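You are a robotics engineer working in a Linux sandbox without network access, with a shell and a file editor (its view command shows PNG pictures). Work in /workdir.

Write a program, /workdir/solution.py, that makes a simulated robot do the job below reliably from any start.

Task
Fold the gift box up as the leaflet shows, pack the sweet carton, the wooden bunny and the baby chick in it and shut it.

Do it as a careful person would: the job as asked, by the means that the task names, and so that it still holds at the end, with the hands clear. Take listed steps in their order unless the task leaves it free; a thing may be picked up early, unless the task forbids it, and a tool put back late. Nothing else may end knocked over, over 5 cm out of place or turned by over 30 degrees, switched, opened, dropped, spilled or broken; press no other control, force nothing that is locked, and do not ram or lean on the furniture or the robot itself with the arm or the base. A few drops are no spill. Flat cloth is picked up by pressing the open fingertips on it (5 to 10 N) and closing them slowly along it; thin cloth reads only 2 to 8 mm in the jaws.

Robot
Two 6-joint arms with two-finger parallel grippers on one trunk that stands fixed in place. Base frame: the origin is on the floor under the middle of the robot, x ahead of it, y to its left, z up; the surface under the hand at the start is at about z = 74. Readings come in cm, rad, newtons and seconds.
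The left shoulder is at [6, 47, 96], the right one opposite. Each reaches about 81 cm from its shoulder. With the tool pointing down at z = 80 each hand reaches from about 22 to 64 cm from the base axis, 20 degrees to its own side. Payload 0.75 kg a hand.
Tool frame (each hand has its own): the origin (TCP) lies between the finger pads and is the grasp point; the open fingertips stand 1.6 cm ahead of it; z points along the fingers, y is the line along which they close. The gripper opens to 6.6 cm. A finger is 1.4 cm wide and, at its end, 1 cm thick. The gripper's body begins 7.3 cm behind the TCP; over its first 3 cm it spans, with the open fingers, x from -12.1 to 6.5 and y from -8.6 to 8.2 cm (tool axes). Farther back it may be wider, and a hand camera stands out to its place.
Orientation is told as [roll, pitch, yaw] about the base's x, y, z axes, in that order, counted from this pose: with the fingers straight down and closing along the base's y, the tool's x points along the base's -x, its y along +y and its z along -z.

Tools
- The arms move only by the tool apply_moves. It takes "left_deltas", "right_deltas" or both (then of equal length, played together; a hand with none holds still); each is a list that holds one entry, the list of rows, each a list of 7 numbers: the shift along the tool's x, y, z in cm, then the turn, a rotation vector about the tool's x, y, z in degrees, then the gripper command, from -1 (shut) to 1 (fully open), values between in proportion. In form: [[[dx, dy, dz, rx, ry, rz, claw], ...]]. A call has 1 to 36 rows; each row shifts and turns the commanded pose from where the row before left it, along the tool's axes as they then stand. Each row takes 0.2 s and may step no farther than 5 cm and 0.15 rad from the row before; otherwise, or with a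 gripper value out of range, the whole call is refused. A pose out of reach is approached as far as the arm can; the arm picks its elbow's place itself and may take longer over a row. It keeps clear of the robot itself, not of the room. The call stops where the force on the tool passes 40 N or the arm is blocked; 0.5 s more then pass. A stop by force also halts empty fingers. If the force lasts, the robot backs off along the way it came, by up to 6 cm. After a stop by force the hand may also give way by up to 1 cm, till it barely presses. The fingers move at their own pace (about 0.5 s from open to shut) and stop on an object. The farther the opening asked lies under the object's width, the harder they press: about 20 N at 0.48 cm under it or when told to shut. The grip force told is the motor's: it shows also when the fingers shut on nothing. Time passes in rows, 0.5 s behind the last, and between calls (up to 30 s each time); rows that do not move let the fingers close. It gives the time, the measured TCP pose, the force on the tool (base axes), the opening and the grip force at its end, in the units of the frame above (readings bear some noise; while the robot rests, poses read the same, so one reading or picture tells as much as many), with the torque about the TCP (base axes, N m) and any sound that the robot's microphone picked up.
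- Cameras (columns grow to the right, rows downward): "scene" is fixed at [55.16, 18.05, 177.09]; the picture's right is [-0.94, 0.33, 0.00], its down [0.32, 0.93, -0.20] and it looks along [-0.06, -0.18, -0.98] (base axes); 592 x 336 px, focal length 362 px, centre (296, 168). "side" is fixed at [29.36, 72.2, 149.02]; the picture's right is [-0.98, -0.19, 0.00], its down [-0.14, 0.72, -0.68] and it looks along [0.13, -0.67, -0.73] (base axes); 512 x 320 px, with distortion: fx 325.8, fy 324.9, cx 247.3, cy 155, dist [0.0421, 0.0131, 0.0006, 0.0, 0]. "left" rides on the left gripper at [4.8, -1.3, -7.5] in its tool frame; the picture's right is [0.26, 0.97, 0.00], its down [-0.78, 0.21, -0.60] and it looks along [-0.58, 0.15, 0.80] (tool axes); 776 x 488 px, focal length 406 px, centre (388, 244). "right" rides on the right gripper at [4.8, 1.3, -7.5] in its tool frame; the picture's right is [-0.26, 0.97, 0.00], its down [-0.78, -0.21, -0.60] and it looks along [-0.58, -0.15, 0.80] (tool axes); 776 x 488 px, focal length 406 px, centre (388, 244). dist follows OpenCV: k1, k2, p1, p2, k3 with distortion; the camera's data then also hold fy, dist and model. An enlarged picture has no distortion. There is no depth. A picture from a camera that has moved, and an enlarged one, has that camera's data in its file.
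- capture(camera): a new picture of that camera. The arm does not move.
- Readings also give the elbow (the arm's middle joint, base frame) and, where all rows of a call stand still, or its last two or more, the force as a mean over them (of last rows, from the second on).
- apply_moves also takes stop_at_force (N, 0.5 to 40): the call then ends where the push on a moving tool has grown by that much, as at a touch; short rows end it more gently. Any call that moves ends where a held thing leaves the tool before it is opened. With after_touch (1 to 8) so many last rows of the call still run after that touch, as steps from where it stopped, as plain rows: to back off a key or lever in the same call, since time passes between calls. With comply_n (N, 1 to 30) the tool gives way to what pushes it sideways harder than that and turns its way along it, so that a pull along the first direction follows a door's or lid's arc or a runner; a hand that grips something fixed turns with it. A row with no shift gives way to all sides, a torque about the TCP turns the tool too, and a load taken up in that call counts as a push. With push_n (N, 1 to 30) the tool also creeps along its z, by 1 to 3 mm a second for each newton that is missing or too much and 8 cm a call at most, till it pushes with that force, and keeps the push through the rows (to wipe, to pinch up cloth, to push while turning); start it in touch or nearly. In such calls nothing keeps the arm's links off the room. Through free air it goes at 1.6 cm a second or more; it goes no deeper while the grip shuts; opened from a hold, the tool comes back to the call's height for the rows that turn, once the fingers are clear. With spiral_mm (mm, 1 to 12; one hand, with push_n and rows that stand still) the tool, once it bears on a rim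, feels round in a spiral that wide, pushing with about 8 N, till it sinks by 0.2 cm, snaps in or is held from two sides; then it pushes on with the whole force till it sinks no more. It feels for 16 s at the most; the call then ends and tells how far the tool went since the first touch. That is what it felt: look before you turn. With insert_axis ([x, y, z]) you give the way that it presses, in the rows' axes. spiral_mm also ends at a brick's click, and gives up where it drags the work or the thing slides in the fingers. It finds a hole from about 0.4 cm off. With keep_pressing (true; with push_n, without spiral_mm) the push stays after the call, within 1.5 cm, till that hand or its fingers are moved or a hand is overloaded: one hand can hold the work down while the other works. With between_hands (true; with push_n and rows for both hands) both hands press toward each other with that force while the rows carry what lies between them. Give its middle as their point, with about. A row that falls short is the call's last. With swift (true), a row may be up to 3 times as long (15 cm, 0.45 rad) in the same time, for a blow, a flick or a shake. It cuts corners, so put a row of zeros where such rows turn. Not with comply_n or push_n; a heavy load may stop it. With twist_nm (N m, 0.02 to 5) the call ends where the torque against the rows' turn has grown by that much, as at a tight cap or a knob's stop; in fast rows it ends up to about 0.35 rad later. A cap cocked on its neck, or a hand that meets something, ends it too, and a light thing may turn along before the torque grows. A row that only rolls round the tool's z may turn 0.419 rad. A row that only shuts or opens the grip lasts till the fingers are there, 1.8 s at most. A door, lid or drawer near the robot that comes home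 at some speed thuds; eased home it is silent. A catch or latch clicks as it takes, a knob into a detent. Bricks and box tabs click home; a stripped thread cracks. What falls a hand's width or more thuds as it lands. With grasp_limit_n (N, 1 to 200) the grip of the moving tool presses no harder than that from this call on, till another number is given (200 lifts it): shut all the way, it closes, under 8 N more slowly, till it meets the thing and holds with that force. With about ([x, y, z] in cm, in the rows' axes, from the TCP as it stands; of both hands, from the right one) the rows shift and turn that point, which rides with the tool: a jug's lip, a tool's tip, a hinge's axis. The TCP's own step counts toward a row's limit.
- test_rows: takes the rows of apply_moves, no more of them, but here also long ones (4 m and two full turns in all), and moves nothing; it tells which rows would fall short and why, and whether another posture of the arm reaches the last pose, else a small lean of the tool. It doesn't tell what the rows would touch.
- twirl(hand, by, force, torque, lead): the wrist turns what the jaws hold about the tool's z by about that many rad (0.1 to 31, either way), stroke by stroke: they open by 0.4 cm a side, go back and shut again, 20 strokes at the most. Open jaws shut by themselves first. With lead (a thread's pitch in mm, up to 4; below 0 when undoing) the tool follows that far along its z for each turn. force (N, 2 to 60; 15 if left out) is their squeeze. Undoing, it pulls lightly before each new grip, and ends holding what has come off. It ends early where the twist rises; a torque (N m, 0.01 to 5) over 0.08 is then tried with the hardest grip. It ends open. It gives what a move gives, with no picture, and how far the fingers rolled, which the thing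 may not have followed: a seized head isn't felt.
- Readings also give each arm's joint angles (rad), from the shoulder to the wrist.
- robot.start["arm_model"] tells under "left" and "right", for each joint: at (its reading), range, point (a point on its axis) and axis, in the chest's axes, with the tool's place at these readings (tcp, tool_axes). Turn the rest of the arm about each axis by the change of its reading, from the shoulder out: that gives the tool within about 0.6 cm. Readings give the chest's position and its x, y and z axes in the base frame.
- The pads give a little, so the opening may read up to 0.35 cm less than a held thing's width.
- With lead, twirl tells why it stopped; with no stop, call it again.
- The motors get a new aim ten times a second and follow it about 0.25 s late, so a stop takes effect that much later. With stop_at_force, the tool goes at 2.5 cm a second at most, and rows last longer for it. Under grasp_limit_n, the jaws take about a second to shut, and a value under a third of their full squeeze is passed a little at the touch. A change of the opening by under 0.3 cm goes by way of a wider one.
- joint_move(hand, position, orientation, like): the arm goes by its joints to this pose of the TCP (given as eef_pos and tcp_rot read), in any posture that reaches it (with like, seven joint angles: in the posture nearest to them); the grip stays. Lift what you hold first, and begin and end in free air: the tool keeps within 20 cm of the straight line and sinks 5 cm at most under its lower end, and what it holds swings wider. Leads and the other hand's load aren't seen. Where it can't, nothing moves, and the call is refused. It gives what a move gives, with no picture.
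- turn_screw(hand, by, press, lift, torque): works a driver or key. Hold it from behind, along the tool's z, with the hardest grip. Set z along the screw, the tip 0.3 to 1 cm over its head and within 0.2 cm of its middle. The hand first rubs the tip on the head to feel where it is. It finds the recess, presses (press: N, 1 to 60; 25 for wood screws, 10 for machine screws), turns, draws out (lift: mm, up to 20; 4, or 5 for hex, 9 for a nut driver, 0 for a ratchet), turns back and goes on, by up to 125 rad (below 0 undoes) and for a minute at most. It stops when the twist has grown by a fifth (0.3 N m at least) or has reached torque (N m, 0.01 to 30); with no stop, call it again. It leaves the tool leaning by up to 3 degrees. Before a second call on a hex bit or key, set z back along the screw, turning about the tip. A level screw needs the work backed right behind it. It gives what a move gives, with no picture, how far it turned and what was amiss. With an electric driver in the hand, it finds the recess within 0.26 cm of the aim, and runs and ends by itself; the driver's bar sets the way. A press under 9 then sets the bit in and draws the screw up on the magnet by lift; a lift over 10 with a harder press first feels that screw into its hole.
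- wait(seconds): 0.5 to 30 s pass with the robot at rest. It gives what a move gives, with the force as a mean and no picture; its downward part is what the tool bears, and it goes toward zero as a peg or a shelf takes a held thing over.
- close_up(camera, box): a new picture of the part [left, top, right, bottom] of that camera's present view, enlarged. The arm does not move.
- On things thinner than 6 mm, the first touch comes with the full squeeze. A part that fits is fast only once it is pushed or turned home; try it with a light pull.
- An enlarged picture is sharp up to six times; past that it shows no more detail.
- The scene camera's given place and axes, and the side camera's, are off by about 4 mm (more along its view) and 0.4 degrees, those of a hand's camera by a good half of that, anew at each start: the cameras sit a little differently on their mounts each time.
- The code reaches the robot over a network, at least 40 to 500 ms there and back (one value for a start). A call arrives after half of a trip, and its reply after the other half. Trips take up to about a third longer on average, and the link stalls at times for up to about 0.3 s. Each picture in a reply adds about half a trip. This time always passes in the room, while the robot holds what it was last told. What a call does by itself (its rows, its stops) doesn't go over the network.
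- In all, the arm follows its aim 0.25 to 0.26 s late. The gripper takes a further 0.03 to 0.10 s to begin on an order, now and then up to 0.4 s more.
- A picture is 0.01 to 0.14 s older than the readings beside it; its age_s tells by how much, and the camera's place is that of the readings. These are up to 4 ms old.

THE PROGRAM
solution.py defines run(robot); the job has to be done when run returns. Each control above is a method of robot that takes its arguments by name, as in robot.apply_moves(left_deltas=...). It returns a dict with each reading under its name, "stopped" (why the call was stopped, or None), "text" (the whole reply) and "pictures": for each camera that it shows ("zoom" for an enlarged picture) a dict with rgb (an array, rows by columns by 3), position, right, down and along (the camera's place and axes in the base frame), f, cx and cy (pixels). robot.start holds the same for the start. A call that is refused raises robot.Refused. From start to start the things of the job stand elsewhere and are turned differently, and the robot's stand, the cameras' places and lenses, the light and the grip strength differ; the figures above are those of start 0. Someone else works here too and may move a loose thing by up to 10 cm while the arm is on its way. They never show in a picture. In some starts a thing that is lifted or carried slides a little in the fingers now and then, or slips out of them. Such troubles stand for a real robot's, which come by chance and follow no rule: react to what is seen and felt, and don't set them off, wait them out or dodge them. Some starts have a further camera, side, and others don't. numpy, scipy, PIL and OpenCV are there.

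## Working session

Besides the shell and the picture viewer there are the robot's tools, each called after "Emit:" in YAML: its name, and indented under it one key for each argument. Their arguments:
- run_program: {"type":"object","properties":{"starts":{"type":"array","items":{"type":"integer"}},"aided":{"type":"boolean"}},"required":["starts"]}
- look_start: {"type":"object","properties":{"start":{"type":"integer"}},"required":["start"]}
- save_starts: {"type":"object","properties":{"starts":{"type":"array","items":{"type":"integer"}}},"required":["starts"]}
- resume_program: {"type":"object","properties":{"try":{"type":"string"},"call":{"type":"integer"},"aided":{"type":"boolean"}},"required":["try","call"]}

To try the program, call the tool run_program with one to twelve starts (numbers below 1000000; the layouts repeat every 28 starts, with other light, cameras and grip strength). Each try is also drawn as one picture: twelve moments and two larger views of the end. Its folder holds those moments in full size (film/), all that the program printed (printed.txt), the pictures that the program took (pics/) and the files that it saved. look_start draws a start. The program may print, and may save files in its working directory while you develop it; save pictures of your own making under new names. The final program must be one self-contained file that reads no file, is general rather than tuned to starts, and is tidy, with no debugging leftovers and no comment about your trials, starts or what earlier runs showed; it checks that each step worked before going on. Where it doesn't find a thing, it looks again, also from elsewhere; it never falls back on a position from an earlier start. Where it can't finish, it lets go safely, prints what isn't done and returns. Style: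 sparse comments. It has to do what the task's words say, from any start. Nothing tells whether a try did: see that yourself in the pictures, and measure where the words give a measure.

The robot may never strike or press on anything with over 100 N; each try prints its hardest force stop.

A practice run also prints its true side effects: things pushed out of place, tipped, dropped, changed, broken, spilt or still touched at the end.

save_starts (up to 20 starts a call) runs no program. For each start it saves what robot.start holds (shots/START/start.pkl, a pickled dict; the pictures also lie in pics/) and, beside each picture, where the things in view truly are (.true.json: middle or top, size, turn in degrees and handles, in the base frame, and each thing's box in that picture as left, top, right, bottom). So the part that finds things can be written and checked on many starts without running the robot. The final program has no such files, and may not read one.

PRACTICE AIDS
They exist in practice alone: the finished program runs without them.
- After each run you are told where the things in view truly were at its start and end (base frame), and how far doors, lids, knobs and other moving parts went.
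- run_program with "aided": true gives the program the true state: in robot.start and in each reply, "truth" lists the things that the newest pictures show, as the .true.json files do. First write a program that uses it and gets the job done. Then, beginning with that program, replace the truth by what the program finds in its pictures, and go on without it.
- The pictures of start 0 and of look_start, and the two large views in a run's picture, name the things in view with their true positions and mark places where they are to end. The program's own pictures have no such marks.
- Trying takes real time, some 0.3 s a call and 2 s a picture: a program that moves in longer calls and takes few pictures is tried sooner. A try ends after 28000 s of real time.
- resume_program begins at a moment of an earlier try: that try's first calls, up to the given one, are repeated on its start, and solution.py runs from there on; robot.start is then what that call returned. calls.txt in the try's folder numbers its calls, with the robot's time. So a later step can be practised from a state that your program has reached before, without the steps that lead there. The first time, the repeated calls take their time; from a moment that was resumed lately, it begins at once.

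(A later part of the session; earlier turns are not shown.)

Emit:
run_program:
  starts: [2017,2019,2023,2025,2029,2033,2035,2037,2038,2039,2041,2042]
  aided: true

```text
start 2017: the program ran to its end; ended at 1874 s after 745 calls; force stops 2, the hardest at 42 N; side effects: none; picture: runs/084_start2017/film.png
truly, at the start (base frame, cm): gift box middle [32.3, 12.7, 74.1], turned -102.0 degrees; sweet carton middle [46.5, -21.9, 75.5], turned -67.0 degrees; gift box inside top [32.7, 12.6, 74.2], turned -102.0 degrees; wooden bunny middle [39.1, -25.5, 75.3], turned -157.0 degrees; baby chick middle [31.6, -28.3, 76.1], turned -67.0 degrees; gift box back wall middle [40.4, 10.9, 74.1], turned to -0.0 degrees (shut 90.0, open 0.0); gift box lid middle [48.5, 9.2, 74.1], turned to -0.0 degrees (shut 90.0, open 0.0); gift box left back ear middle [42.6, 21.9, 74.1], turned to 0.0 degrees (shut 90.0, open 0.0); gift box right back ear middle [37.9, 0.0, 74.1], turned to 0.0 degrees (shut 90.0, open 0.0); gift box left lid wing middle [50.8, 19.4, 74.1], turned to 0.0 degrees (shut 90.0, open 0.0); gift box right lid wing middle [46.4, -1.1, 74.1], turned to 0.0 degrees (shut 90.0, open 0.0); gift box left outer wall middle [34.8, 24.5, 74.1], turned to -0.0 degrees (shut 90.0, open 0.0); gift box right outer wall middle [29.7, 0.9, 74.1], turned to -0.0 degrees (shut 90.0, open 0.0); gift box front wall middle [24.1, 14.5, 74.1], turned to 0.0 degrees (shut 90.0, open 0.0); gift box tuck flap middle [56.2, 7.5, 74.1], turned to -0.0 degrees (shut 90.0, open 0.0); gift box left wall top middle [35.5, 27.7, 74.1], turned to 0.0 degrees (shut 90.0, open 0.0)
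truly, at the end (base frame, cm): gift box middle [37.6, 2.6, 74.1], turned -81.0 degrees; sweet carton middle [46.5, -21.9, 75.5], turned -67.0 degrees; gift box inside top [38.0, 2.7, 74.2], turned -81.0 degrees; wooden bunny middle [39.1, -25.5, 75.3], turned -157.0 degrees; baby chick middle [31.6, -28.3, 76.1], turned -67.0 degrees; blue t-shirt middle [31.1, -63.8, 76.3]; checked napkin middle [51.5, -60.1, 75.5]; gift tray middle [39.1, -25.0, 74.5], turned -67.0 degrees; gift box left inner wall middle [35.3, 16.6, 81.8], turned to -46.2 degrees (shut 90.0, open 0.0)
truly, parts that move: gift box back wall turns from 90 (shut) to 0 (open) degrees: -0 at the start, -0 to 89.1 on the way, 87.5 at the end; gift box lid turns from 90 (shut) to 0 (open) degrees: -0 at the start, -2.1 to 20.9 on the way, 6.8 at the end; gift box left back ear turns from 90 (shut) to 0 (open) degrees: 0 at the start, -1.4 to 145.3 on the way, 86.1 at the end; gift box right back ear turns from 90 (shut) to 0 (open) degrees: 0 at the start, -6.5 to 149.8 on the way, 89.5 at the end; gift box left lid wing turns from 90 (shut) to 0 (open) degrees: 0 at the start, 0 to 0 on the way, 0 at the end; gift box right lid wing turns from 90 (shut) to 0 (open) degrees: 0 at the start, 0 to 0 on the way, 0 at the end; gift box left outer wall turns from 90 (shut) to 0 (open) degrees: -0 at the start, -0.1 to 91 on the way, 50.4 at the end; gift box right outer wall turns from 90 (shut) to 0 (open) degrees: -0 at the start, -0.1 to 90.5 on the way, 89.5 at the end

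start 2019: the program ran to its end; ended at 1493 s after 717 calls; force stops 12, the hardest at 46 N; side effects: none; picture: runs/084_start2019/film.png
truly, at the start (base frame, cm): gift box middle [32.3, 2.9, 74.1], turned -105.0 degrees; sweet carton middle [41.2, -26.6, 75.5], turned 18.0 degrees; gift box inside top [32.7, 2.8, 74.2], turned -105.0 degrees; wooden bunny middle [44.2, -34.3, 75.3], turned -72.0 degrees; baby chick middle [46.3, -42.0, 76.1], turned 18.0 degrees; gift box back wall middle [40.4, 0.7, 74.1], turned to -0.0 degrees (shut 90.0, open 0.0); gift box front wall middle [24.3, 5.0, 74.1], turned to 0.0 degrees (shut 90.0, open 0.0); gift box left outer wall middle [35.4, 14.5, 74.1], turned to -0.0 degrees (shut 90.0, open 0.0); gift box left back ear middle [43.1, 11.5, 74.1], turned to 0.0 degrees (shut 90.0, open 0.0); gift box right outer wall middle [29.2, -8.8, 74.1], turned to -0.0 degrees (shut 90.0, open 0.0); gift box right back ear middle [37.3, -10.1, 74.1], turned to 0.0 degrees (shut 90.0, open 0.0); gift box lid middle [48.3, -1.4, 74.1], turned to -0.0 degrees (shut 90.0, open 0.0); gift box left wall top middle [36.3, 17.7, 74.1], turned to 0.0 degrees (shut 90.0, open 0.0); gift box left front ear middle [27.3, 15.8, 74.1], turned to -0.0 degrees (shut 90.0, open 0.0); gift box right front ear middle [21.5, -5.8, 74.1], turned to -0.0 degrees (shut 90.0, open 0.0); gift box right wall top middle [28.4, -12.0, 74.1], turned to 0.0 degrees (shut 90.0, open 0.0)
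truly, at the end (base frame, cm): gift box middle [37.2, 3.9, 74.1], turned -74.0 degrees; sweet carton middle [41.2, -26.6, 75.5], turned 18.0 degrees; gift box inside top [37.6, 4.0, 74.2], turned -74.0 degrees; wooden bunny middle [44.2, -34.3, 75.3], turned -72.0 degrees; baby chick middle [46.3, -42.0, 76.1], turned 18.0 degrees; blue t-shirt middle [31.0, -68.8, 76.3]; gift tray middle [43.7, -34.2, 74.5], turned 18.0 degrees; checked napkin middle [51.5, -65.1, 75.5]; gift box left inner wall middle [32.1, 21.4, 75.3], turned to 11.5 degrees (shut 90.0, open 0.0)
truly, parts that move: gift box back wall turns from 90 (shut) to 0 (open) degrees: -0 at the start, -0.1 to 91.2 on the way, 85.5 at the end; gift box front wall turns from 90 (shut) to 0 (open) degrees: 0 at the start, 0 to 141.3 on the way, 90.1 at the end; gift box left outer wall turns from 90 (shut) to 0 (open) degrees: -0 at the start, -0 to 10.4 on the way, -0 at the end; gift box left back ear turns from 90 (shut) to 0 (open) degrees: 0 at the start, -1.3 to 143.1 on the way, 84 at the end; gift box right outer wall turns from 90 (shut) to 0 (open) degrees: -0 at the start, -0.1 to 90.5 on the way, 89.5 at the end; gift box right back ear turns from 90 (shut) to 0 (open) degrees: 0 at the start, -6.4 to 147.9 on the way, 89.4 at the end; gift box lid turns from 90 (shut) to 0 (open) degrees: -0 at the start, -1.9 to 21.8 on the way, 7.2 at the end; gift box left wall top turns from 90 (shut) to 0 (open) degrees: 0 at the start, -0.7 to 25.1 on the way, 11.5 at the end

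start 2023: the program ran to its end; ended at 1568 s after 683 calls; force stops 1, the hardest at 42 N; side effects: none; picture: runs/084_start2023/film.png
truly, at the start (base frame, cm): gift box middle [37.9, 15.8, 74.1], turned -98.0 degrees; sweet carton middle [40.5, -30.1, 75.5], turned 90.0 degrees; gift box inside top [38.3, 15.7, 74.2], turned -98.0 degrees; wooden bunny middle [48.7, -29.6, 75.3], turned 0.0 degrees; baby chick middle [56.7, -30.1, 76.1], turned 90.0 degrees; gift box right outer wall middle [36.3, 3.8, 74.1], turned to -0.0 degrees (shut 90.0, open 0.0); gift tray middle [48.5, -30.1, 74.5], turned 90.0 degrees; gift box right wall top middle [35.9, 0.6, 74.1], turned to 0.0 degrees (shut 90.0, open 0.0); gift box right front ear middle [28.3, 5.8, 74.1], turned to -0.0 degrees (shut 90.0, open 0.0); gift box right inner wall middle [35.4, -2.6, 74.1], turned to 0.0 degrees (shut 90.0, open 0.0); gift box right back ear middle [44.5, 3.6, 74.1], turned to 0.0 degrees (shut 90.0, open 0.0); gift box front wall middle [29.7, 16.9, 74.1], turned to 0.0 degrees (shut 90.0, open 0.0); gift box back wall middle [46.2, 14.6, 74.1], turned to -0.0 degrees (shut 90.0, open 0.0); gift box right lid wing middle [53.1, 3.1, 74.1], turned to 0.0 degrees (shut 90.0, open 0.0); gift box lid middle [54.4, 13.5, 74.1], turned to -0.0 degrees (shut 90.0, open 0.0); gift box left front ear middle [31.3, 28.0, 74.1], turned to -0.0 degrees (shut 90.0, open 0.0)
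truly, at the end (base frame, cm): gift box middle [35.7, 1.8, 74.1], turned -81.0 degrees; sweet carton middle [37.7, -3.7, 75.3], turned 13.0 degrees; gift box inside top [36.1, 1.8, 74.2], turned -81.0 degrees; wooden bunny middle [37.5, 1.3, 75.1], turned -84.0 degrees; baby chick middle [35.9, 6.6, 75.9], turned 111.0 degrees; gift box right wall top middle [37.1, -7.0, 80.1], turned to 88.8 degrees (shut 90.0, open 0.0); gift box left wall top middle [34.2, 10.5, 80.1], turned to 89.7 degrees (shut 90.0, open 0.0); gift box right front ear middle [34.1, -7.5, 77.0], turned to 89.5 degrees (shut 90.0, open 0.0); gift box right lid wing middle [37.0, -6.3, 78.1], turned to 92.4 degrees (shut 90.0, open 0.0); gift box left lid wing middle [34.4, 9.9, 78.1], turned to 91.5 degrees (shut 90.0, open 0.0); gift box right outer wall middle [37.1, -7.2, 77.1], turned to 89.5 degrees (shut 90.0, open 0.0); gift box left outer wall middle [34.2, 10.8, 77.1], turned to 89.5 degrees (shut 90.0, open 0.0); gift box right inner wall middle [37.0, -6.7, 77.2], turned to 90.5 degrees (shut 90.0, open 0.0); gift box left inner wall middle [34.3, 10.3, 77.2], turned to 89.6 degrees (shut 90.0, open 0.0); gift box left back ear middle [37.3, 11.0, 77.0], turned to 89.5 degrees (shut 90.0, open 0.0); gift box left front ear middle [31.2, 10.0, 77.0], turned to 89.5 degrees (shut 90.0, open 0.0)
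truly, parts that move: gift box right outer wall turns from 90 (shut) to 0 (open) degrees: -0 at the start, -0.1 to 90.7 on the way, 89.5 at the end; gift box right wall top turns from 90 (shut) to 0 (open) degrees: 0 at the start, -0.5 to 96.5 on the way, 88.8 at the end; gift box right front ear turns from 90 (shut) to 0 (open) degrees: -0 at the start, -5.9 to 145.8 on the way, 89.5 at the end; gift box right inner wall turns from 90 (shut) to 0 (open) degrees: 0 at the start, 0 to 107.2 on the way, 90.5 at the end; gift box right back ear turns from 90 (shut) to 0 (open) degrees: 0 at the start, -6.4 to 152.2 on the way, 89.5 at the end; gift box front wall turns from 90 (shut) to 0 (open) degrees: 0 at the start, 0 to 142.9 on the way, 89 at the end; gift box back wall turns from 90 (shut) to 0 (open) degrees: -0 at the start, -0 to 91.6 on the way, 88.3 at the end; gift box right lid wing turns from 90 (shut) to 0 (open) degrees: 0 at the start, 0 to 157.1 on the way, 92.4 at the end

start 2025: the program ran to its end; ended at 1612 s after 686 calls; force stops 1, the hardest at 42 N; side effects: none; picture: runs/084_start2025/film.png
truly, at the start (base frame, cm): gift box middle [35.7, 10.9, 74.1], turned -107.0 degrees; sweet carton middle [51.1, -23.3, 75.5], turned -4.0 degrees; gift box inside top [36.1, 10.8, 74.2], turned -107.0 degrees; wooden bunny middle [50.9, -31.5, 75.3], turned -94.0 degrees; baby chick middle [49.9, -39.4, 76.1], turned -4.0 degrees; gift box right outer wall middle [32.1, -0.7, 74.1], turned to -0.0 degrees (shut 90.0, open 0.0); gift box front wall middle [27.8, 13.4, 74.1], turned to 0.0 degrees (shut 90.0, open 0.0); gift box back wall middle [43.7, 8.4, 74.1], turned to -0.0 degrees (shut 90.0, open 0.0); gift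 box right front ear middle [24.6, 2.7, 74.1], turned to -0.0 degrees (shut 90.0, open 0.0); gift box right back ear middle [40.2, -2.2, 74.1], turned to 0.0 degrees (shut 90.0, open 0.0); gift box right wall top middle [31.1, -3.7, 74.1], turned to 0.0 degrees (shut 90.0, open 0.0); gift box right inner wall middle [30.2, -6.8, 74.1], turned to 0.0 degrees (shut 90.0, open 0.0); gift box left outer wall middle [39.3, 22.4, 74.1], turned to -0.0 degrees (shut 90.0, open 0.0); gift box left front ear middle [31.3, 24.0, 74.1], turned to -0.0 degrees (shut 90.0, open 0.0); gift tray middle [50.5, -31.2, 74.5], turned -4.0 degrees; gift box left back ear middle [46.9, 19.1, 74.1], turned to 0.0 degrees (shut 90.0, open 0.0)
truly, at the end (base frame, cm): gift box middle [35.2, 1.1, 74.1], turned -85.0 degrees; sweet carton middle [36.6, -4.4, 75.3], turned 7.0 degrees; gift box inside top [35.6, 1.1, 74.2], turned -85.0 degrees; wooden bunny middle [36.4, 0.8, 75.1], turned -81.0 degrees; baby chick middle [35.5, 6.2, 75.9], turned -88.0 degrees; gift box right wall top middle [36.0, -7.8, 80.1], turned to 88.3 degrees (shut 90.0, open 0.0); gift box left wall top middle [34.5, 9.9, 80.1], turned to 88.5 degrees (shut 90.0, open 0.0); gift box right front ear middle [33.0, -8.0, 77.0], turned to 89.5 degrees (shut 90.0, open 0.0); gift box right outer wall middle [36.0, -8.0, 77.1], turned to 89.6 degrees (shut 90.0, open 0.0); gift box right lid wing middle [35.9, -7.1, 77.6], turned to 91.1 degrees (shut 90.0, open 0.0); gift box right inner wall middle [36.0, -7.5, 77.2], turned to 91.1 degrees (shut 90.0, open 0.0); gift box left outer wall middle [34.5, 10.2, 77.1], turned to 89.6 degrees (shut 90.0, open 0.0); gift box left lid wing middle [34.5, 9.3, 77.6], turned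 to 90.8 degrees (shut 90.0, open 0.0); gift box right back ear middle [38.9, -7.5, 76.9], turned to 89.5 degrees (shut 90.0, open 0.0); gift box left front ear middle [31.4, 9.7, 77.0], turned to 89.5 degrees (shut 90.0, open 0.0); gift box left inner wall middle [34.5, 9.6, 77.2], turned to 90.8 degrees (shut 90.0, open 0.0)
truly, parts that move: gift box right outer wall turns from 90 (shut) to 0 (open) degrees: -0 at the start, -0.2 to 90.5 on the way, 89.6 at the end; gift box front wall turns from 90 (shut) to 0 (open) degrees: 0 at the start, 0 to 141.9 on the way, 88.7 at the end; gift box back wall turns from 90 (shut) to 0 (open) degrees: -0 at the start, -0 to 91.2 on the way, 91.2 at the end; gift box right front ear turns from 90 (shut) to 0 (open) degrees: -0 at the start, -4.8 to 146.1 on the way, 89.5 at the end; gift box right back ear turns from 90 (shut) to 0 (open) degrees: 0 at the start, -6.4 to 151.6 on the way, 89.5 at the end; gift box right wall top turns from 90 (shut) to 0 (open) degrees: 0 at the start, -0.6 to 93.9 on the way, 88.3 at the end; gift box right inner wall turns from 90 (shut) to 0 (open) degrees: 0 at the start, 0 to 108.2 on the way, 91.1 at the end; gift box left outer wall turns from 90 (shut) to 0 (open) degrees: -0 at the start, -0.3 to 91 on the way, 89.6 at the end

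start 2029: the program ran to its end; ended at 1431 s after 694 calls; force stops 12, the hardest at 55 N; side effects: none; picture: runs/084_start2029/film.png
truly, at the start (base frame, cm): gift box middle [33.5, 16.0, 74.1], turned -76.0 degrees; sweet carton middle [29.9, -26.0, 75.5], turned 126.0 degrees; gift box inside top [33.9, 16.1, 74.2], turned -76.0 degrees; wooden bunny middle [36.3, -20.8, 75.3], turned 36.0 degrees; baby chick middle [43.0, -16.4, 76.1], turned 126.0 degrees; gift tray middle [36.4, -21.3, 74.5], turned 126.0 degrees; gift box right outer wall middle [36.3, 4.2, 74.1], turned to -0.0 degrees (shut 90.0, open 0.0); gift box right inner wall middle [37.8, -2.0, 74.1], turned to 0.0 degrees (shut 90.0, open 0.0); gift box front wall middle [25.4, 14.0, 74.1], turned to 0.0 degrees (shut 90.0, open 0.0); gift box right front ear middle [28.2, 3.2, 74.1], turned to -0.0 degrees (shut 90.0, open 0.0); gift box right wall top middle [37.1, 1.1, 74.1], turned to 0.0 degrees (shut 90.0, open 0.0); gift box right back ear middle [44.1, 7.0, 74.1], turned to 0.0 degrees (shut 90.0, open 0.0); gift box back wall middle [41.6, 17.9, 74.1], turned to -0.0 degrees (shut 90.0, open 0.0); gift box left outer wall middle [30.6, 27.7, 74.1], turned to -0.0 degrees (shut 90.0, open 0.0); gift box left front ear middle [22.9, 24.9, 74.1], turned to -0.0 degrees (shut 90.0, open 0.0); gift box right lid wing middle [52.2, 9.7, 74.1], turned to 0.0 degrees (shut 90.0, open 0.0)
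truly, at the end (base frame, cm): gift box middle [34.3, 7.4, 74.1], turned -71.0 degrees; sweet carton middle [29.8, -26.3, 75.5], turned 126.0 degrees; gift box inside top [34.7, 7.5, 74.2], turned -71.0 degrees; wooden bunny middle [36.1, -21.1, 75.3], turned 36.0 degrees; baby chick middle [42.9, -16.8, 76.1], turned 126.0 degrees; blue t-shirt middle [31.1, -63.8, 76.3]; checked napkin middle [51.5, -60.1, 75.5]; gift box left inner wall middle [28.4, 24.6, 75.4], turned to 9.7 degrees (shut 90.0, open 0.0); gift box left lid wing middle [36.4, 19.2, 85.4], turned to 0.0 degrees (shut 90.0, open 0.0); gift box left wall top middle [29.3, 21.9, 74.2], turned to 14.2 degrees (shut 90.0, open 0.0); gift tray middle [36.2, -21.6, 74.5], turned 126.0 degrees
truly, parts that move: gift box right outer wall turns from 90 (shut) to 0 (open) degrees: -0 at the start, -0.2 to 90.9 on the way, 89.5 at the end; gift box right inner wall turns from 90 (shut) to 0 (open) degrees: 0 at the start, 0 to 108.2 on the way, 89.1 at the end; gift box front wall turns from 90 (shut) to 0 (open) degrees: 0 at the start, 0 to 143 on the way, 89.8 at the end; gift box right front ear turns from 90 (shut) to 0 (open) degrees: -0 at the start, -6 to 146.6 on the way, 89.5 at the end; gift box right wall top turns from 90 (shut) to 0 (open) degrees: 0 at the start, -0.7 to 102.7 on the way, 90.2 at the end; gift box right back ear turns from 90 (shut) to 0 (open) degrees: 0 at the start, -6.4 to 149.2 on the way, 89.4 at the end; gift box back wall turns from 90 (shut) to 0 (open) degrees: -0 at the start, -0 to 90.6 on the way, 84.5 at the end; gift box left outer wall turns from 90 (shut) to 0 (open) degrees: -0 at the start, -0.5 to 9.8 on the way, 0.1 at the end

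start 2033: the program ran to its end; ended at 1578 s after 748 calls; force stops 2, the hardest at 42 N; side effects: none; picture: runs/084_start2033/film.png
truly, at the start (base frame, cm): gift box middle [32.6, 5.6, 74.1], turned -70.0 degrees; sweet carton middle [47.6, -31.8, 75.5], turned -92.0 degrees; gift box inside top [32.9, 5.8, 74.2], turned -70.0 degrees; wooden bunny middle [39.4, -31.9, 75.3], turned 178.0 degrees; baby chick middle [31.4, -31.1, 76.1], turned -92.0 degrees; gift box front wall middle [24.7, 2.8, 74.1], turned to 0.0 degrees (shut 90.0, open 0.0); gift box right front ear middle [28.7, -7.7, 74.1], turned to -0.0 degrees (shut 90.0, open 0.0); gift box right outer wall middle [36.7, -5.7, 74.1], turned to -0.0 degrees (shut 90.0, open 0.0); gift box right wall top middle [37.8, -8.8, 74.1], turned to 0.0 degrees (shut 90.0, open 0.0); gift box right inner wall middle [38.9, -11.7, 74.1], turned to 0.0 degrees (shut 90.0, open 0.0); gift box back wall middle [40.4, 8.5, 74.1], turned to -0.0 degrees (shut 90.0, open 0.0); gift box right back ear middle [44.1, -2.1, 74.1], turned to 0.0 degrees (shut 90.0, open 0.0); gift tray middle [39.6, -31.5, 74.5], turned -92.0 degrees; gift box left front ear middle [21.0, 13.4, 74.1], turned to -0.0 degrees (shut 90.0, open 0.0); gift box left outer wall middle [28.4, 17.0, 74.1], turned to -0.0 degrees (shut 90.0, open 0.0); gift box left wall top middle [27.3, 20.1, 74.1], turned to 0.0 degrees (shut 90.0, open 0.0)
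truly, at the end (base frame, cm): gift box middle [38.9, 2.5, 74.1], turned -76.0 degrees; sweet carton middle [41.4, -2.7, 75.3], turned -166.0 degrees; gift box inside top [39.3, 2.6, 74.2], turned -76.0 degrees; wooden bunny middle [40.4, 2.3, 75.1], turned -68.0 degrees; baby chick middle [38.4, 7.4, 75.9], turned 93.0 degrees; gift box left wall top middle [36.7, 11.1, 80.1], turned to 90.2 degrees (shut 90.0, open 0.0); gift box right wall top middle [41.1, -6.1, 80.1], turned to 87.9 degrees (shut 90.0, open 0.0); gift box right front ear middle [38.2, -6.8, 77.0], turned to 89.5 degrees (shut 90.0, open 0.0); gift box left outer wall middle [36.6, 11.4, 77.1], turned to 89.5 degrees (shut 90.0, open 0.0); gift box left lid wing middle [37.0, 10.5, 77.6], turned to 91.5 degrees (shut 90.0, open 0.0); gift box left back ear middle [39.6, 11.9, 77.0], turned to 89.5 degrees (shut 90.0, open 0.0); gift box left inner wall middle [36.7, 10.9, 77.2], turned to 89.1 degrees (shut 90.0, open 0.0); gift box right outer wall middle [41.2, -6.3, 77.1], turned to 89.5 degrees (shut 90.0, open 0.0); gift box right lid wing middle [41.1, -5.4, 77.6], turned to 90.8 degrees (shut 90.0, open 0.0); gift box right inner wall middle [41.0, -5.8, 77.2], turned to 91.4 degrees (shut 90.0, open 0.0); gift box left front ear middle [33.7, 10.4, 77.0], turned to 89.5 degrees (shut 90.0, open 0.0)
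truly, parts that move: gift box front wall turns from 90 (shut) to 0 (open) degrees: 0 at the start, 0 to 138 on the way, 89 at the end; gift box right front ear turns from 90 (shut) to 0 (open) degrees: -0 at the start, -0.8 to 150.1 on the way, 89.5 at the end; gift box right outer wall turns from 90 (shut) to 0 (open) degrees: -0 at the start, -0.1 to 90.5 on the way, 89.5 at the end; gift box right wall top turns from 90 (shut) to 0 (open) degrees: 0 at the start, -0.8 to 93.8 on the way, 87.9 at the end; gift box right inner wall turns from 90 (shut) to 0 (open) degrees: 0 at the start, 0 to 108.2 on the way, 91.4 at the end; gift box back wall turns from 90 (shut) to 0 (open) degrees: -0 at the start, -0 to 89.2 on the way, 89.1 at the end; gift box right back ear turns from 90 (shut) to 0 (open) degrees: 0 at the start, -6.4 to 150 on the way, 89.5 at the end; gift box left front ear turns from 90 (shut) to 0 (open) degrees: -0 at the start, -0.8 to 149 on the way, 89.5 at the end

start 2035: the program ran to its end; ended at 1685 s after 698 calls; force stops 2, the hardest at 44 N; side effects: none; picture: runs/084_start2035/film.png
truly, at the start (base frame, cm): gift box middle [33.7, 10.3, 74.1], turned -68.0 degrees; sweet carton middle [49.5, -30.9, 75.5], turned -167.0 degrees; gift box inside top [34.1, 10.5, 74.2], turned -68.0 degrees; wooden bunny middle [47.2, -23.0, 75.3], turned 103.0 degrees; baby chick middle [45.8, -15.1, 76.1], turned -167.0 degrees; gift box back wall middle [41.4, 13.5, 74.1], turned to -0.0 degrees (shut 90.0, open 0.0); gift box front wall middle [26.0, 7.2, 74.1], turned to 0.0 degrees (shut 90.0, open 0.0); gift box right outer wall middle [38.2, -0.9, 74.1], turned to -0.0 degrees (shut 90.0, open 0.0); gift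 box right back ear middle [45.5, 3.0, 74.1], turned to 0.0 degrees (shut 90.0, open 0.0); gift box right front ear middle [30.3, -3.1, 74.1], turned to -0.0 degrees (shut 90.0, open 0.0); gift box left outer wall middle [29.1, 21.5, 74.1], turned to -0.0 degrees (shut 90.0, open 0.0); gift box right wall top middle [39.5, -3.9, 74.1], turned to 0.0 degrees (shut 90.0, open 0.0); gift box left back ear middle [37.1, 23.8, 74.1], turned to 0.0 degrees (shut 90.0, open 0.0); gift box left front ear middle [21.9, 17.6, 74.1], turned to -0.0 degrees (shut 90.0, open 0.0); gift tray middle [47.7, -23.1, 74.5], turned -167.0 degrees; gift box lid middle [49.1, 16.6, 74.1], turned to -0.0 degrees (shut 90.0, open 0.0)
truly, at the end (base frame, cm): gift box middle [32.5, 3.2, 74.1], turned -85.0 degrees; sweet carton middle [33.7, -2.0, 75.3], turned 6.0 degrees; gift box inside top [32.9, 3.3, 74.2], turned -85.0 degrees; wooden bunny middle [34.0, 2.2, 75.1], turned -71.0 degrees; baby chick middle [32.9, 8.3, 75.9], turned 103.0 degrees; gift box right wall top middle [33.3, -5.6, 80.1], turned to 88.6 degrees (shut 90.0, open 0.0); gift box left wall top middle [31.7, 12.1, 80.1], turned to 89.5 degrees (shut 90.0, open 0.0); gift box right front ear middle [30.2, -5.9, 77.0], turned to 89.5 degrees (shut 90.0, open 0.0); gift box right outer wall middle [33.3, -5.9, 77.1], turned to 89.5 degrees (shut 90.0, open 0.0); gift box right lid wing middle [33.4, -5.0, 77.6], turned to 90.0 degrees (shut 90.0, open 0.0); gift box right inner wall middle [33.3, -5.3, 77.2], turned to 90.7 degrees (shut 90.0, open 0.0); gift box left outer wall middle [31.7, 12.3, 77.1], turned to 89.5 degrees (shut 90.0, open 0.0); gift box left lid wing middle [31.9, 11.4, 77.6], turned to 91.9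 degrees (shut 90.0, open 0.0); gift box left front ear middle [28.6, 11.8, 77.0], turned to 89.5 degrees (shut 90.0, open 0.0); gift box left inner wall middle [31.7, 11.8, 77.2], turned to 89.8 degrees (shut 90.0, open 0.0); gift box left back ear middle [34.7, 12.3, 77.0], turned to 89.5 degrees (shut 90.0, open 0.0)
truly, parts that move: gift box back wall turns from 90 (shut) to 0 (open) degrees: -0 at the start, -0 to 90.6 on the way, 89.4 at the end; gift box front wall turns from 90 (shut) to 0 (open) degrees: 0 at the start, 0 to 136.9 on the way, 87.8 at the end; gift box right outer wall turns from 90 (shut) to 0 (open) degrees: -0 at the start, -0.1 to 90.5 on the way, 89.5 at the end; gift box right back ear turns from 90 (shut) to 0 (open) degrees: 0 at the start, -6.4 to 148.7 on the way, 89.5 at the end; gift box right front ear turns from 90 (shut) to 0 (open) degrees: -0 at the start, -0 to 147 on the way, 89.5 at the end; gift box left outer wall turns from 90 (shut) to 0 (open) degrees: -0 at the start, -0 to 91 on the way, 89.5 at the end; gift box right wall top turns from 90 (shut) to 0 (open) degrees: 0 at the start, -1.4 to 97.1 on the way, 88.6 at the end; gift box left back ear turns from 90 (shut) to 0 (open) degrees: 0 at the start, -1.3 to 147.5 on the way, 89.5 at the end

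start 2037: the program ran to its end; ended at 1952 s after 804 calls; force stops 6, the hardest at 54 N; side effects: none; picture: runs/084_start2037/film.png
truly, at the start (base frame, cm): gift box middle [33.1, 17.9, 74.1], turned -100.0 degrees; sweet carton middle [49.7, -19.6, 75.5], turned -123.0 degrees; gift box inside top [33.5, 17.9, 74.2], turned -100.0 degrees; wooden bunny middle [42.6, -15.5, 75.3], turned 147.0 degrees; baby chick middle [36.1, -10.8, 76.1], turned -123.0 degrees; gift box right outer wall middle [30.9, 6.0, 74.1], turned to -0.0 degrees (shut 90.0, open 0.0); gift box right wall top middle [30.3, 2.9, 74.1], turned to 0.0 degrees (shut 90.0, open 0.0); gift box right back ear middle [39.2, 5.4, 74.1], turned to 0.0 degrees (shut 90.0, open 0.0); gift box right front ear middle [23.1, 8.4, 74.1], turned to -0.0 degrees (shut 90.0, open 0.0); gift box back wall middle [41.4, 16.4, 74.1], turned to -0.0 degrees (shut 90.0, open 0.0); gift box front wall middle [25.0, 19.5, 74.1], turned to 0.0 degrees (shut 90.0, open 0.0); gift box right inner wall middle [29.8, -0.3, 74.1], turned to 0.0 degrees (shut 90.0, open 0.0); gift box right lid wing middle [47.7, 4.6, 74.1], turned to 0.0 degrees (shut 90.0, open 0.0); gift box lid middle [49.5, 14.9, 74.1], turned to -0.0 degrees (shut 90.0, open 0.0); gift box left outer wall middle [35.3, 29.8, 74.1], turned to -0.0 degrees (shut 90.0, open 0.0); gift tray middle [43.0, -15.3, 74.5], turned -123.0 degrees
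truly, at the end (base frame, cm): gift box middle [32.8, 9.7, 74.1], turned -82.0 degrees; sweet carton middle [49.9, -20.0, 75.5], turned -121.0 degrees; gift box inside top [33.2, 9.8, 74.2], turned -82.0 degrees; wooden bunny middle [42.7, -16.1, 75.3], turned 149.0 degrees; baby chick middle [36.0, -11.6, 76.1], turned -121.0 degrees; blue t-shirt middle [31.0, -53.8, 76.3]; gift box left inner wall middle [31.0, 23.4, 82.0], turned to -38.6 degrees (shut 90.0, open 0.0); checked napkin middle [51.5, -50.1, 75.5]; gift box left lid wing middle [36.8, 20.8, 85.4], turned to -0.0 degrees (shut 90.0, open 0.0); gift box left wall top middle [31.2, 22.4, 79.0], turned to 56.6 degrees (shut 90.0, open 0.0); gift box left outer wall middle [31.4, 20.6, 76.4], turned to 50.7 degrees (shut 90.0, open 0.0); gift box left front ear middle [28.7, 18.2, 76.9], turned to 87.3 degrees (shut 90.0, open 0.0); gift box left back ear middle [34.8, 19.0, 77.1], turned to 88.6 degrees (shut 90.0, open 0.0)
truly, parts that move: gift box right outer wall turns from 90 (shut) to 0 (open) degrees: -0 at the start, -0.2 to 90.5 on the way, 89.5 at the end; gift box right wall top turns from 90 (shut) to 0 (open) degrees: 0 at the start, -0.7 to 93 on the way, 87.7 at the end; gift box right back ear turns from 90 (shut) to 0 (open) degrees: 0 at the start, -6.4 to 152.1 on the way, 89.4 at the end; gift box right front ear turns from 90 (shut) to 0 (open) degrees: -0 at the start, -0 to 149.6 on the way, 89.5 at the end; gift box back wall turns from 90 (shut) to 0 (open) degrees: -0 at the start, -0 to 91.2 on the way, 86.3 at the end; gift box front wall turns from 90 (shut) to 0 (open) degrees: 0 at the start, 0 to 136.9 on the way, 90 at the end; gift box right inner wall turns from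 90 (shut) to 0 (open) degrees: 0 at the start, -0.1 to 107.7 on the way, 91.6 at the end; gift box right lid wing turns from 90 (shut) to 0 (open) degrees: 0 at the start, 0 to 0 on the way, -0 at the end

start 2038: the program ran to its end; ended at 1887 s after 893 calls; force stops 2, the hardest at 45 N; side effects: none; picture: runs/084_start2038/film.png
truly, at the start (base frame, cm): gift box middle [38.1, 10.8, 74.1], turned -83.0 degrees; sweet carton middle [43.1, -22.4, 75.5], turned -16.0 degrees; gift box inside top [38.5, 10.8, 74.2], turned -83.0 degrees; wooden bunny middle [41.3, -30.5, 75.3], turned -106.0 degrees; baby chick middle [38.7, -38.0, 76.1], turned -16.0 degrees; gift tray middle [40.9, -30.1, 74.5], turned -16.0 degrees; gift box right front ear middle [31.4, -1.4, 74.1], turned to -0.0 degrees (shut 90.0, open 0.0); gift box front wall middle [29.9, 9.7, 74.1], turned to 0.0 degrees (shut 90.0, open 0.0); gift box right outer wall middle [39.6, -1.3, 74.1], turned to -0.0 degrees (shut 90.0, open 0.0); gift box right wall top middle [40.0, -4.5, 74.1], turned to 0.0 degrees (shut 90.0, open 0.0); gift box right inner wall middle [40.4, -7.6, 74.1], turned to 0.0 degrees (shut 90.0, open 0.0); gift box left front ear middle [28.6, 20.9, 74.1], turned to -0.0 degrees (shut 90.0, open 0.0); gift box right back ear middle [47.6, 0.7, 74.1], turned to 0.0 degrees (shut 90.0, open 0.0); gift box back wall middle [46.4, 11.8, 74.1], turned to -0.0 degrees (shut 90.0, open 0.0); gift box left outer wall middle [36.6, 22.8, 74.1], turned to -0.0 degrees (shut 90.0, open 0.0); gift box left wall top middle [36.2, 26.0, 74.1], turned to 0.0 degrees (shut 90.0, open 0.0)
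truly, at the end (base frame, cm): gift box middle [36.0, 0.1, 74.1], turned -80.0 degrees; sweet carton middle [37.6, -6.1, 75.3], turned -169.0 degrees; gift box inside top [36.4, 0.1, 74.2], turned -80.0 degrees; wooden bunny middle [37.7, -0.8, 75.1], turned -66.0 degrees; baby chick middle [36.1, 5.1, 75.9], turned 172.0 degrees; blue t-shirt middle [41.0, -68.8, 76.3]; gift tray middle [40.9, -30.1, 74.5], turned -16.0 degrees
truly, parts that move: gift box right front ear turns from 90 (shut) to 0 (open) degrees: -0 at the start, -2.7 to 144.8 on the way, 89.5 at the end; gift box front wall turns from 90 (shut) to 0 (open) degrees: 0 at the start, 0 to 140 on the way, 88.9 at the end; gift box right outer wall turns from 90 (shut) to 0 (open) degrees: -0 at the start, -0.9 to 90.4 on the way, 89.5 at the end; gift box right wall top turns from 90 (shut) to 0 (open) degrees: 0 at the start, -1.6 to 90.9 on the way, 87.8 at the end; gift box right inner wall turns from 90 (shut) to 0 (open) degrees: 0 at the start, -0.1 to 107.8 on the way, 91.5 at the end; gift box left front ear turns from 90 (shut) to 0 (open) degrees: -0 at the start, -2.7 to 145.7 on the way, 89.5 at the end; gift box right back ear turns from 90 (shut) to 0 (open) degrees: 0 at the start, -6.5 to 151.4 on the way, 89.5 at the end; gift box back wall turns from 90 (shut) to 0 (open) degrees: -0 at the start, -0 to 91 on the way, 88.8 at the end

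start 2039: the program ran to its end; ended at 1796 s after 863 calls; force stops 2, the hardest at 43 N; side effects: none; picture: runs/084_start2039/film.png
truly, at the start (base frame, cm): gift box middle [37.1, 17.2, 74.1], turned -82.0 degrees; sweet carton middle [29.5, -20.2, 75.5], turned 83.0 degrees; gift box inside top [37.5, 17.3, 74.2], turned -82.0 degrees; wooden bunny middle [37.7, -20.7, 75.3], turned -7.0 degrees; baby chick middle [45.6, -22.1, 76.1], turned 83.0 degrees; gift box front wall middle [28.8, 16.1, 74.1], turned to 0.0 degrees (shut 90.0, open 0.0); gift box right front ear middle [30.5, 5.0, 74.1], turned to -0.0 degrees (shut 90.0, open 0.0); gift box right outer wall middle [38.8, 5.3, 74.1], turned to -0.0 degrees (shut 90.0, open 0.0); gift box right wall top middle [39.2, 2.1, 74.1], turned to 0.0 degrees (shut 90.0, open 0.0); gift box back wall middle [45.4, 18.4, 74.1], turned to -0.0 degrees (shut 90.0, open 0.0); gift box right back ear middle [46.7, 7.3, 74.1], turned to 0.0 degrees (shut 90.0, open 0.0); gift box left front ear middle [27.4, 27.2, 74.1], turned to -0.0 degrees (shut 90.0, open 0.0); gift box right inner wall middle [39.7, -1.1, 74.1], turned to 0.0 degrees (shut 90.0, open 0.0); gift box left outer wall middle [35.4, 29.2, 74.1], turned to -0.0 degrees (shut 90.0, open 0.0); gift tray middle [37.4, -21.1, 74.5], turned 83.0 degrees; gift box left wall top middle [34.9, 32.4, 74.1], turned to 0.0 degrees (shut 90.0, open 0.0)
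truly, at the end (base frame, cm): gift box middle [36.2, 4.8, 74.1], turned -81.0 degrees; sweet carton middle [29.5, -20.2, 75.5], turned 83.0 degrees; gift box inside top [36.6, 4.8, 74.2], turned -81.0 degrees; wooden bunny middle [37.7, -20.7, 75.3], turned -7.0 degrees; baby chick middle [45.6, -22.1, 76.1], turned 83.0 degrees; blue t-shirt middle [31.0, -63.8, 76.3]; checked napkin middle [51.5, -60.1, 75.5]; gift box left inner wall middle [34.4, 16.1, 81.9], turned to 3.0 degrees (shut 90.0, open 0.0); gift box left lid wing middle [39.7, 15.9, 85.4], turned to 0.0 degrees (shut 90.0, open 0.0); gift box left wall top middle [34.2, 17.3, 79.0], turned to 59.3 degrees (shut 90.0, open 0.0); gift tray middle [37.4, -21.1, 74.5], turned 83.0 degrees
truly, parts that move: gift box front wall turns from 90 (shut) to 0 (open) degrees: 0 at the start, 0 to 138.5 on the way, 89.7 at the end; gift box right front ear turns from 90 (shut) to 0 (open) degrees: -0 at the start, -1.4 to 148 on the way, 89.5 at the end; gift box right outer wall turns from 90 (shut) to 0 (open) degrees: -0 at the start, -1.4 to 90.4 on the way, 89.5 at the end; gift box right wall top turns from 90 (shut) to 0 (open) degrees: 0 at the start, -0.5 to 89.1 on the way, 87.4 at the end; gift box back wall turns from 90 (shut) to 0 (open) degrees: -0 at the start, -0 to 91.2 on the way, 87.7 at the end; gift box right back ear turns from 90 (shut) to 0 (open) degrees: 0 at the start, -6.4 to 148.8 on the way, 89.5 at the end; gift box left front ear turns from 90 (shut) to 0 (open) degrees: -0 at the start, -1.4 to 143.7 on the way, 87 at the end; gift box right inner wall turns from 90 (shut) to 0 (open) degrees: 0 at the start, 0 to 107.8 on the way, 91.9 at the end

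start 2041: the program ran to its end; ended at 1841 s after 870 calls; force stops 7, the hardest at 48 N; side effects: none; picture: runs/084_start2041/film.png
truly, at the start (base frame, cm): gift box middle [35.7, 19.3, 74.1], turned -66.0 degrees; sweet carton middle [32.3, -29.7, 75.5], turned 113.0 degrees; gift box inside top [36.1, 19.4, 74.2], turned -66.0 degrees; wooden bunny middle [39.7, -26.1, 75.3], turned 23.0 degrees; baby chick middle [47.2, -23.4, 76.1], turned 113.0 degrees; gift box right outer wall middle [40.6, 8.2, 74.1], turned to -0.0 degrees (shut 90.0, open 0.0); gift box back wall middle [43.3, 22.7, 74.1], turned to -0.0 degrees (shut 90.0, open 0.0); gift box right back ear middle [47.7, 12.4, 74.1], turned to 0.0 degrees (shut 90.0, open 0.0); gift box front wall middle [28.1, 15.9, 74.1], turned to 0.0 degrees (shut 90.0, open 0.0); gift box right wall top middle [41.9, 5.3, 74.1], turned to 0.0 degrees (shut 90.0, open 0.0); gift box right front ear middle [32.8, 5.7, 74.1], turned to -0.0 degrees (shut 90.0, open 0.0); gift box right inner wall middle [43.2, 2.4, 74.1], turned to 0.0 degrees (shut 90.0, open 0.0); gift box lid middle [50.8, 26.0, 74.1], turned to -0.0 degrees (shut 90.0, open 0.0); gift box left outer wall middle [30.7, 30.3, 74.1], turned to -0.0 degrees (shut 90.0, open 0.0); gift box left back ear middle [38.6, 32.8, 74.1], turned to 0.0 degrees (shut 90.0, open 0.0); gift box right lid wing middle [55.2, 16.5, 74.1], turned to 0.0 degrees (shut 90.0, open 0.0)
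truly, at the end (base frame, cm): gift box middle [36.5, 2.5, 74.1], turned -77.0 degrees; sweet carton middle [32.3, -29.7, 75.5], turned 113.0 degrees; gift box inside top [36.9, 2.6, 74.2], turned -77.0 degrees; wooden bunny middle [39.7, -26.1, 75.3], turned 23.0 degrees; baby chick middle [47.2, -23.4, 76.1], turned 113.0 degrees; blue t-shirt middle [31.1, -58.8, 76.3]; checked napkin middle [51.5, -55.1, 75.5]; gift tray middle [39.7, -26.6, 74.5], turned 113.0 degrees
truly, parts that move: gift box right outer wall turns from 90 (shut) to 0 (open) degrees: -0 at the start, -0.3 to 90.4 on the way, 89.5 at the end; gift box back wall turns from 90 (shut) to 0 (open) degrees: -0 at the start, -0 to 91.5 on the way, 87.9 at the end; gift box right back ear turns from 90 (shut) to 0 (open) degrees: 0 at the start, -6.5 to 147.1 on the way, 89.5 at the end; gift box front wall turns from 90 (shut) to 0 (open) degrees: 0 at the start, 0 to 131.8 on the way, 89.7 at the end; gift box right wall top turns from 90 (shut) to 0 (open) degrees: 0 at the start, -0.7 to 94.6 on the way, 89 at the end; gift box right front ear turns from 90 (shut) to 0 (open) degrees: -0 at the start, -0 to 147.9 on the way, 89.5 at the end; gift box right inner wall turns from 90 (shut) to 0 (open) degrees: 0 at the start, 0 to 107.2 on the way, 90.3 at the end; gift box lid turns from 90 (shut) to 0 (open) degrees: -0 at the start, -1.3 to 22.1 on the way, 7.3 at the end

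start 2042: the program ran to its end; ended at 1747 s after 809 calls; force stops 1, the hardest at 44 N; side effects: none; picture: runs/084_start2042/film.png
truly, at the start (base frame, cm): gift box middle [33.0, 20.3, 74.1], turned -101.0 degrees; sweet carton middle [37.9, -16.3, 75.5], turned 95.0 degrees; gift box inside top [33.4, 20.2, 74.2], turned -101.0 degrees; wooden bunny middle [46.0, -15.2, 75.3], turned 5.0 degrees; baby chick middle [54.0, -15.0, 76.1], turned 95.0 degrees; gift box right inner wall middle [29.5, 2.1, 74.1], turned to 0.0 degrees (shut 90.0, open 0.0); gift tray middle [45.8, -15.6, 74.5], turned 95.0 degrees; gift box right wall top middle [30.1, 5.2, 74.1], turned to 0.0 degrees (shut 90.0, open 0.0); gift box right outer wall middle [30.8, 8.4, 74.1], turned to -0.0 degrees (shut 90.0, open 0.0); gift box front wall middle [24.9, 21.8, 74.1], turned to 0.0 degrees (shut 90.0, open 0.0); gift box back wall middle [41.2, 18.7, 74.1], turned to -0.0 degrees (shut 90.0, open 0.0); gift box right front ear middle [22.9, 10.8, 74.1], turned to -0.0 degrees (shut 90.0, open 0.0); gift box right back ear middle [39.0, 7.7, 74.1], turned to 0.0 degrees (shut 90.0, open 0.0); gift box right lid wing middle [47.5, 6.8, 74.1], turned to 0.0 degrees (shut 90.0, open 0.0); gift box left outer wall middle [35.3, 32.1, 74.1], turned to -0.0 degrees (shut 90.0, open 0.0); gift box lid middle [49.3, 17.1, 74.1], turned to -0.0 degrees (shut 90.0, open 0.0)
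truly, at the end (base frame, cm): gift box middle [33.8, 6.4, 74.1], turned -80.0 degrees; sweet carton middle [37.9, -16.3, 75.5], turned 95.0 degrees; gift box inside top [34.2, 6.5, 74.2], turned -80.0 degrees; wooden bunny middle [46.0, -15.2, 75.3], turned 5.0 degrees; baby chick middle [54.0, -15.0, 76.1], turned 95.0 degrees; blue t-shirt middle [31.0, -53.8, 76.3]; checked napkin middle [51.5, -50.1, 75.5]; gift box left inner wall middle [31.7, 17.9, 82.0], turned to 1.0 degrees (shut 90.0, open 0.0); gift box left lid wing middle [37.0, 17.6, 85.4], turned to -0.2 degrees (shut 90.0, open 0.0); gift box left wall top middle [31.6, 18.9, 79.0], turned to 56.8 degrees (shut 90.0, open 0.0)
truly, parts that move: gift box right inner wall turns from 90 (shut) to 0 (open) degrees: 0 at the start, 0 to 98.9 on the way, 89.8 at the end; gift box right wall top turns from 90 (shut) to 0 (open) degrees: 0 at the start, -0.7 to 94 on the way, 89.5 at the end; gift box right outer wall turns from 90 (shut) to 0 (open) degrees: -0 at the start, -0.4 to 90.5 on the way, 89.5 at the end; gift box front wall turns from 90 (shut) to 0 (open) degrees: 0 at the start, 0 to 140.3 on the way, 89.6 at the end; gift box back wall turns from 90 (shut) to 0 (open) degrees: -0 at the start, -0 to 90.8 on the way, 88 at the end; gift box right front ear turns from 90 (shut) to 0 (open) degrees: -0 at the start, -3.1 to 146.3 on the way, 89.5 at the end; gift box right back ear turns from 90 (shut) to 0 (open) degrees: 0 at the start, -6.4 to 149.5 on the way, 89.5 at the end; gift box right lid wing turns from 90 (shut) to 0 (open) degrees: 0 at the start, 0 to 0 on the way, 0 at the end
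```

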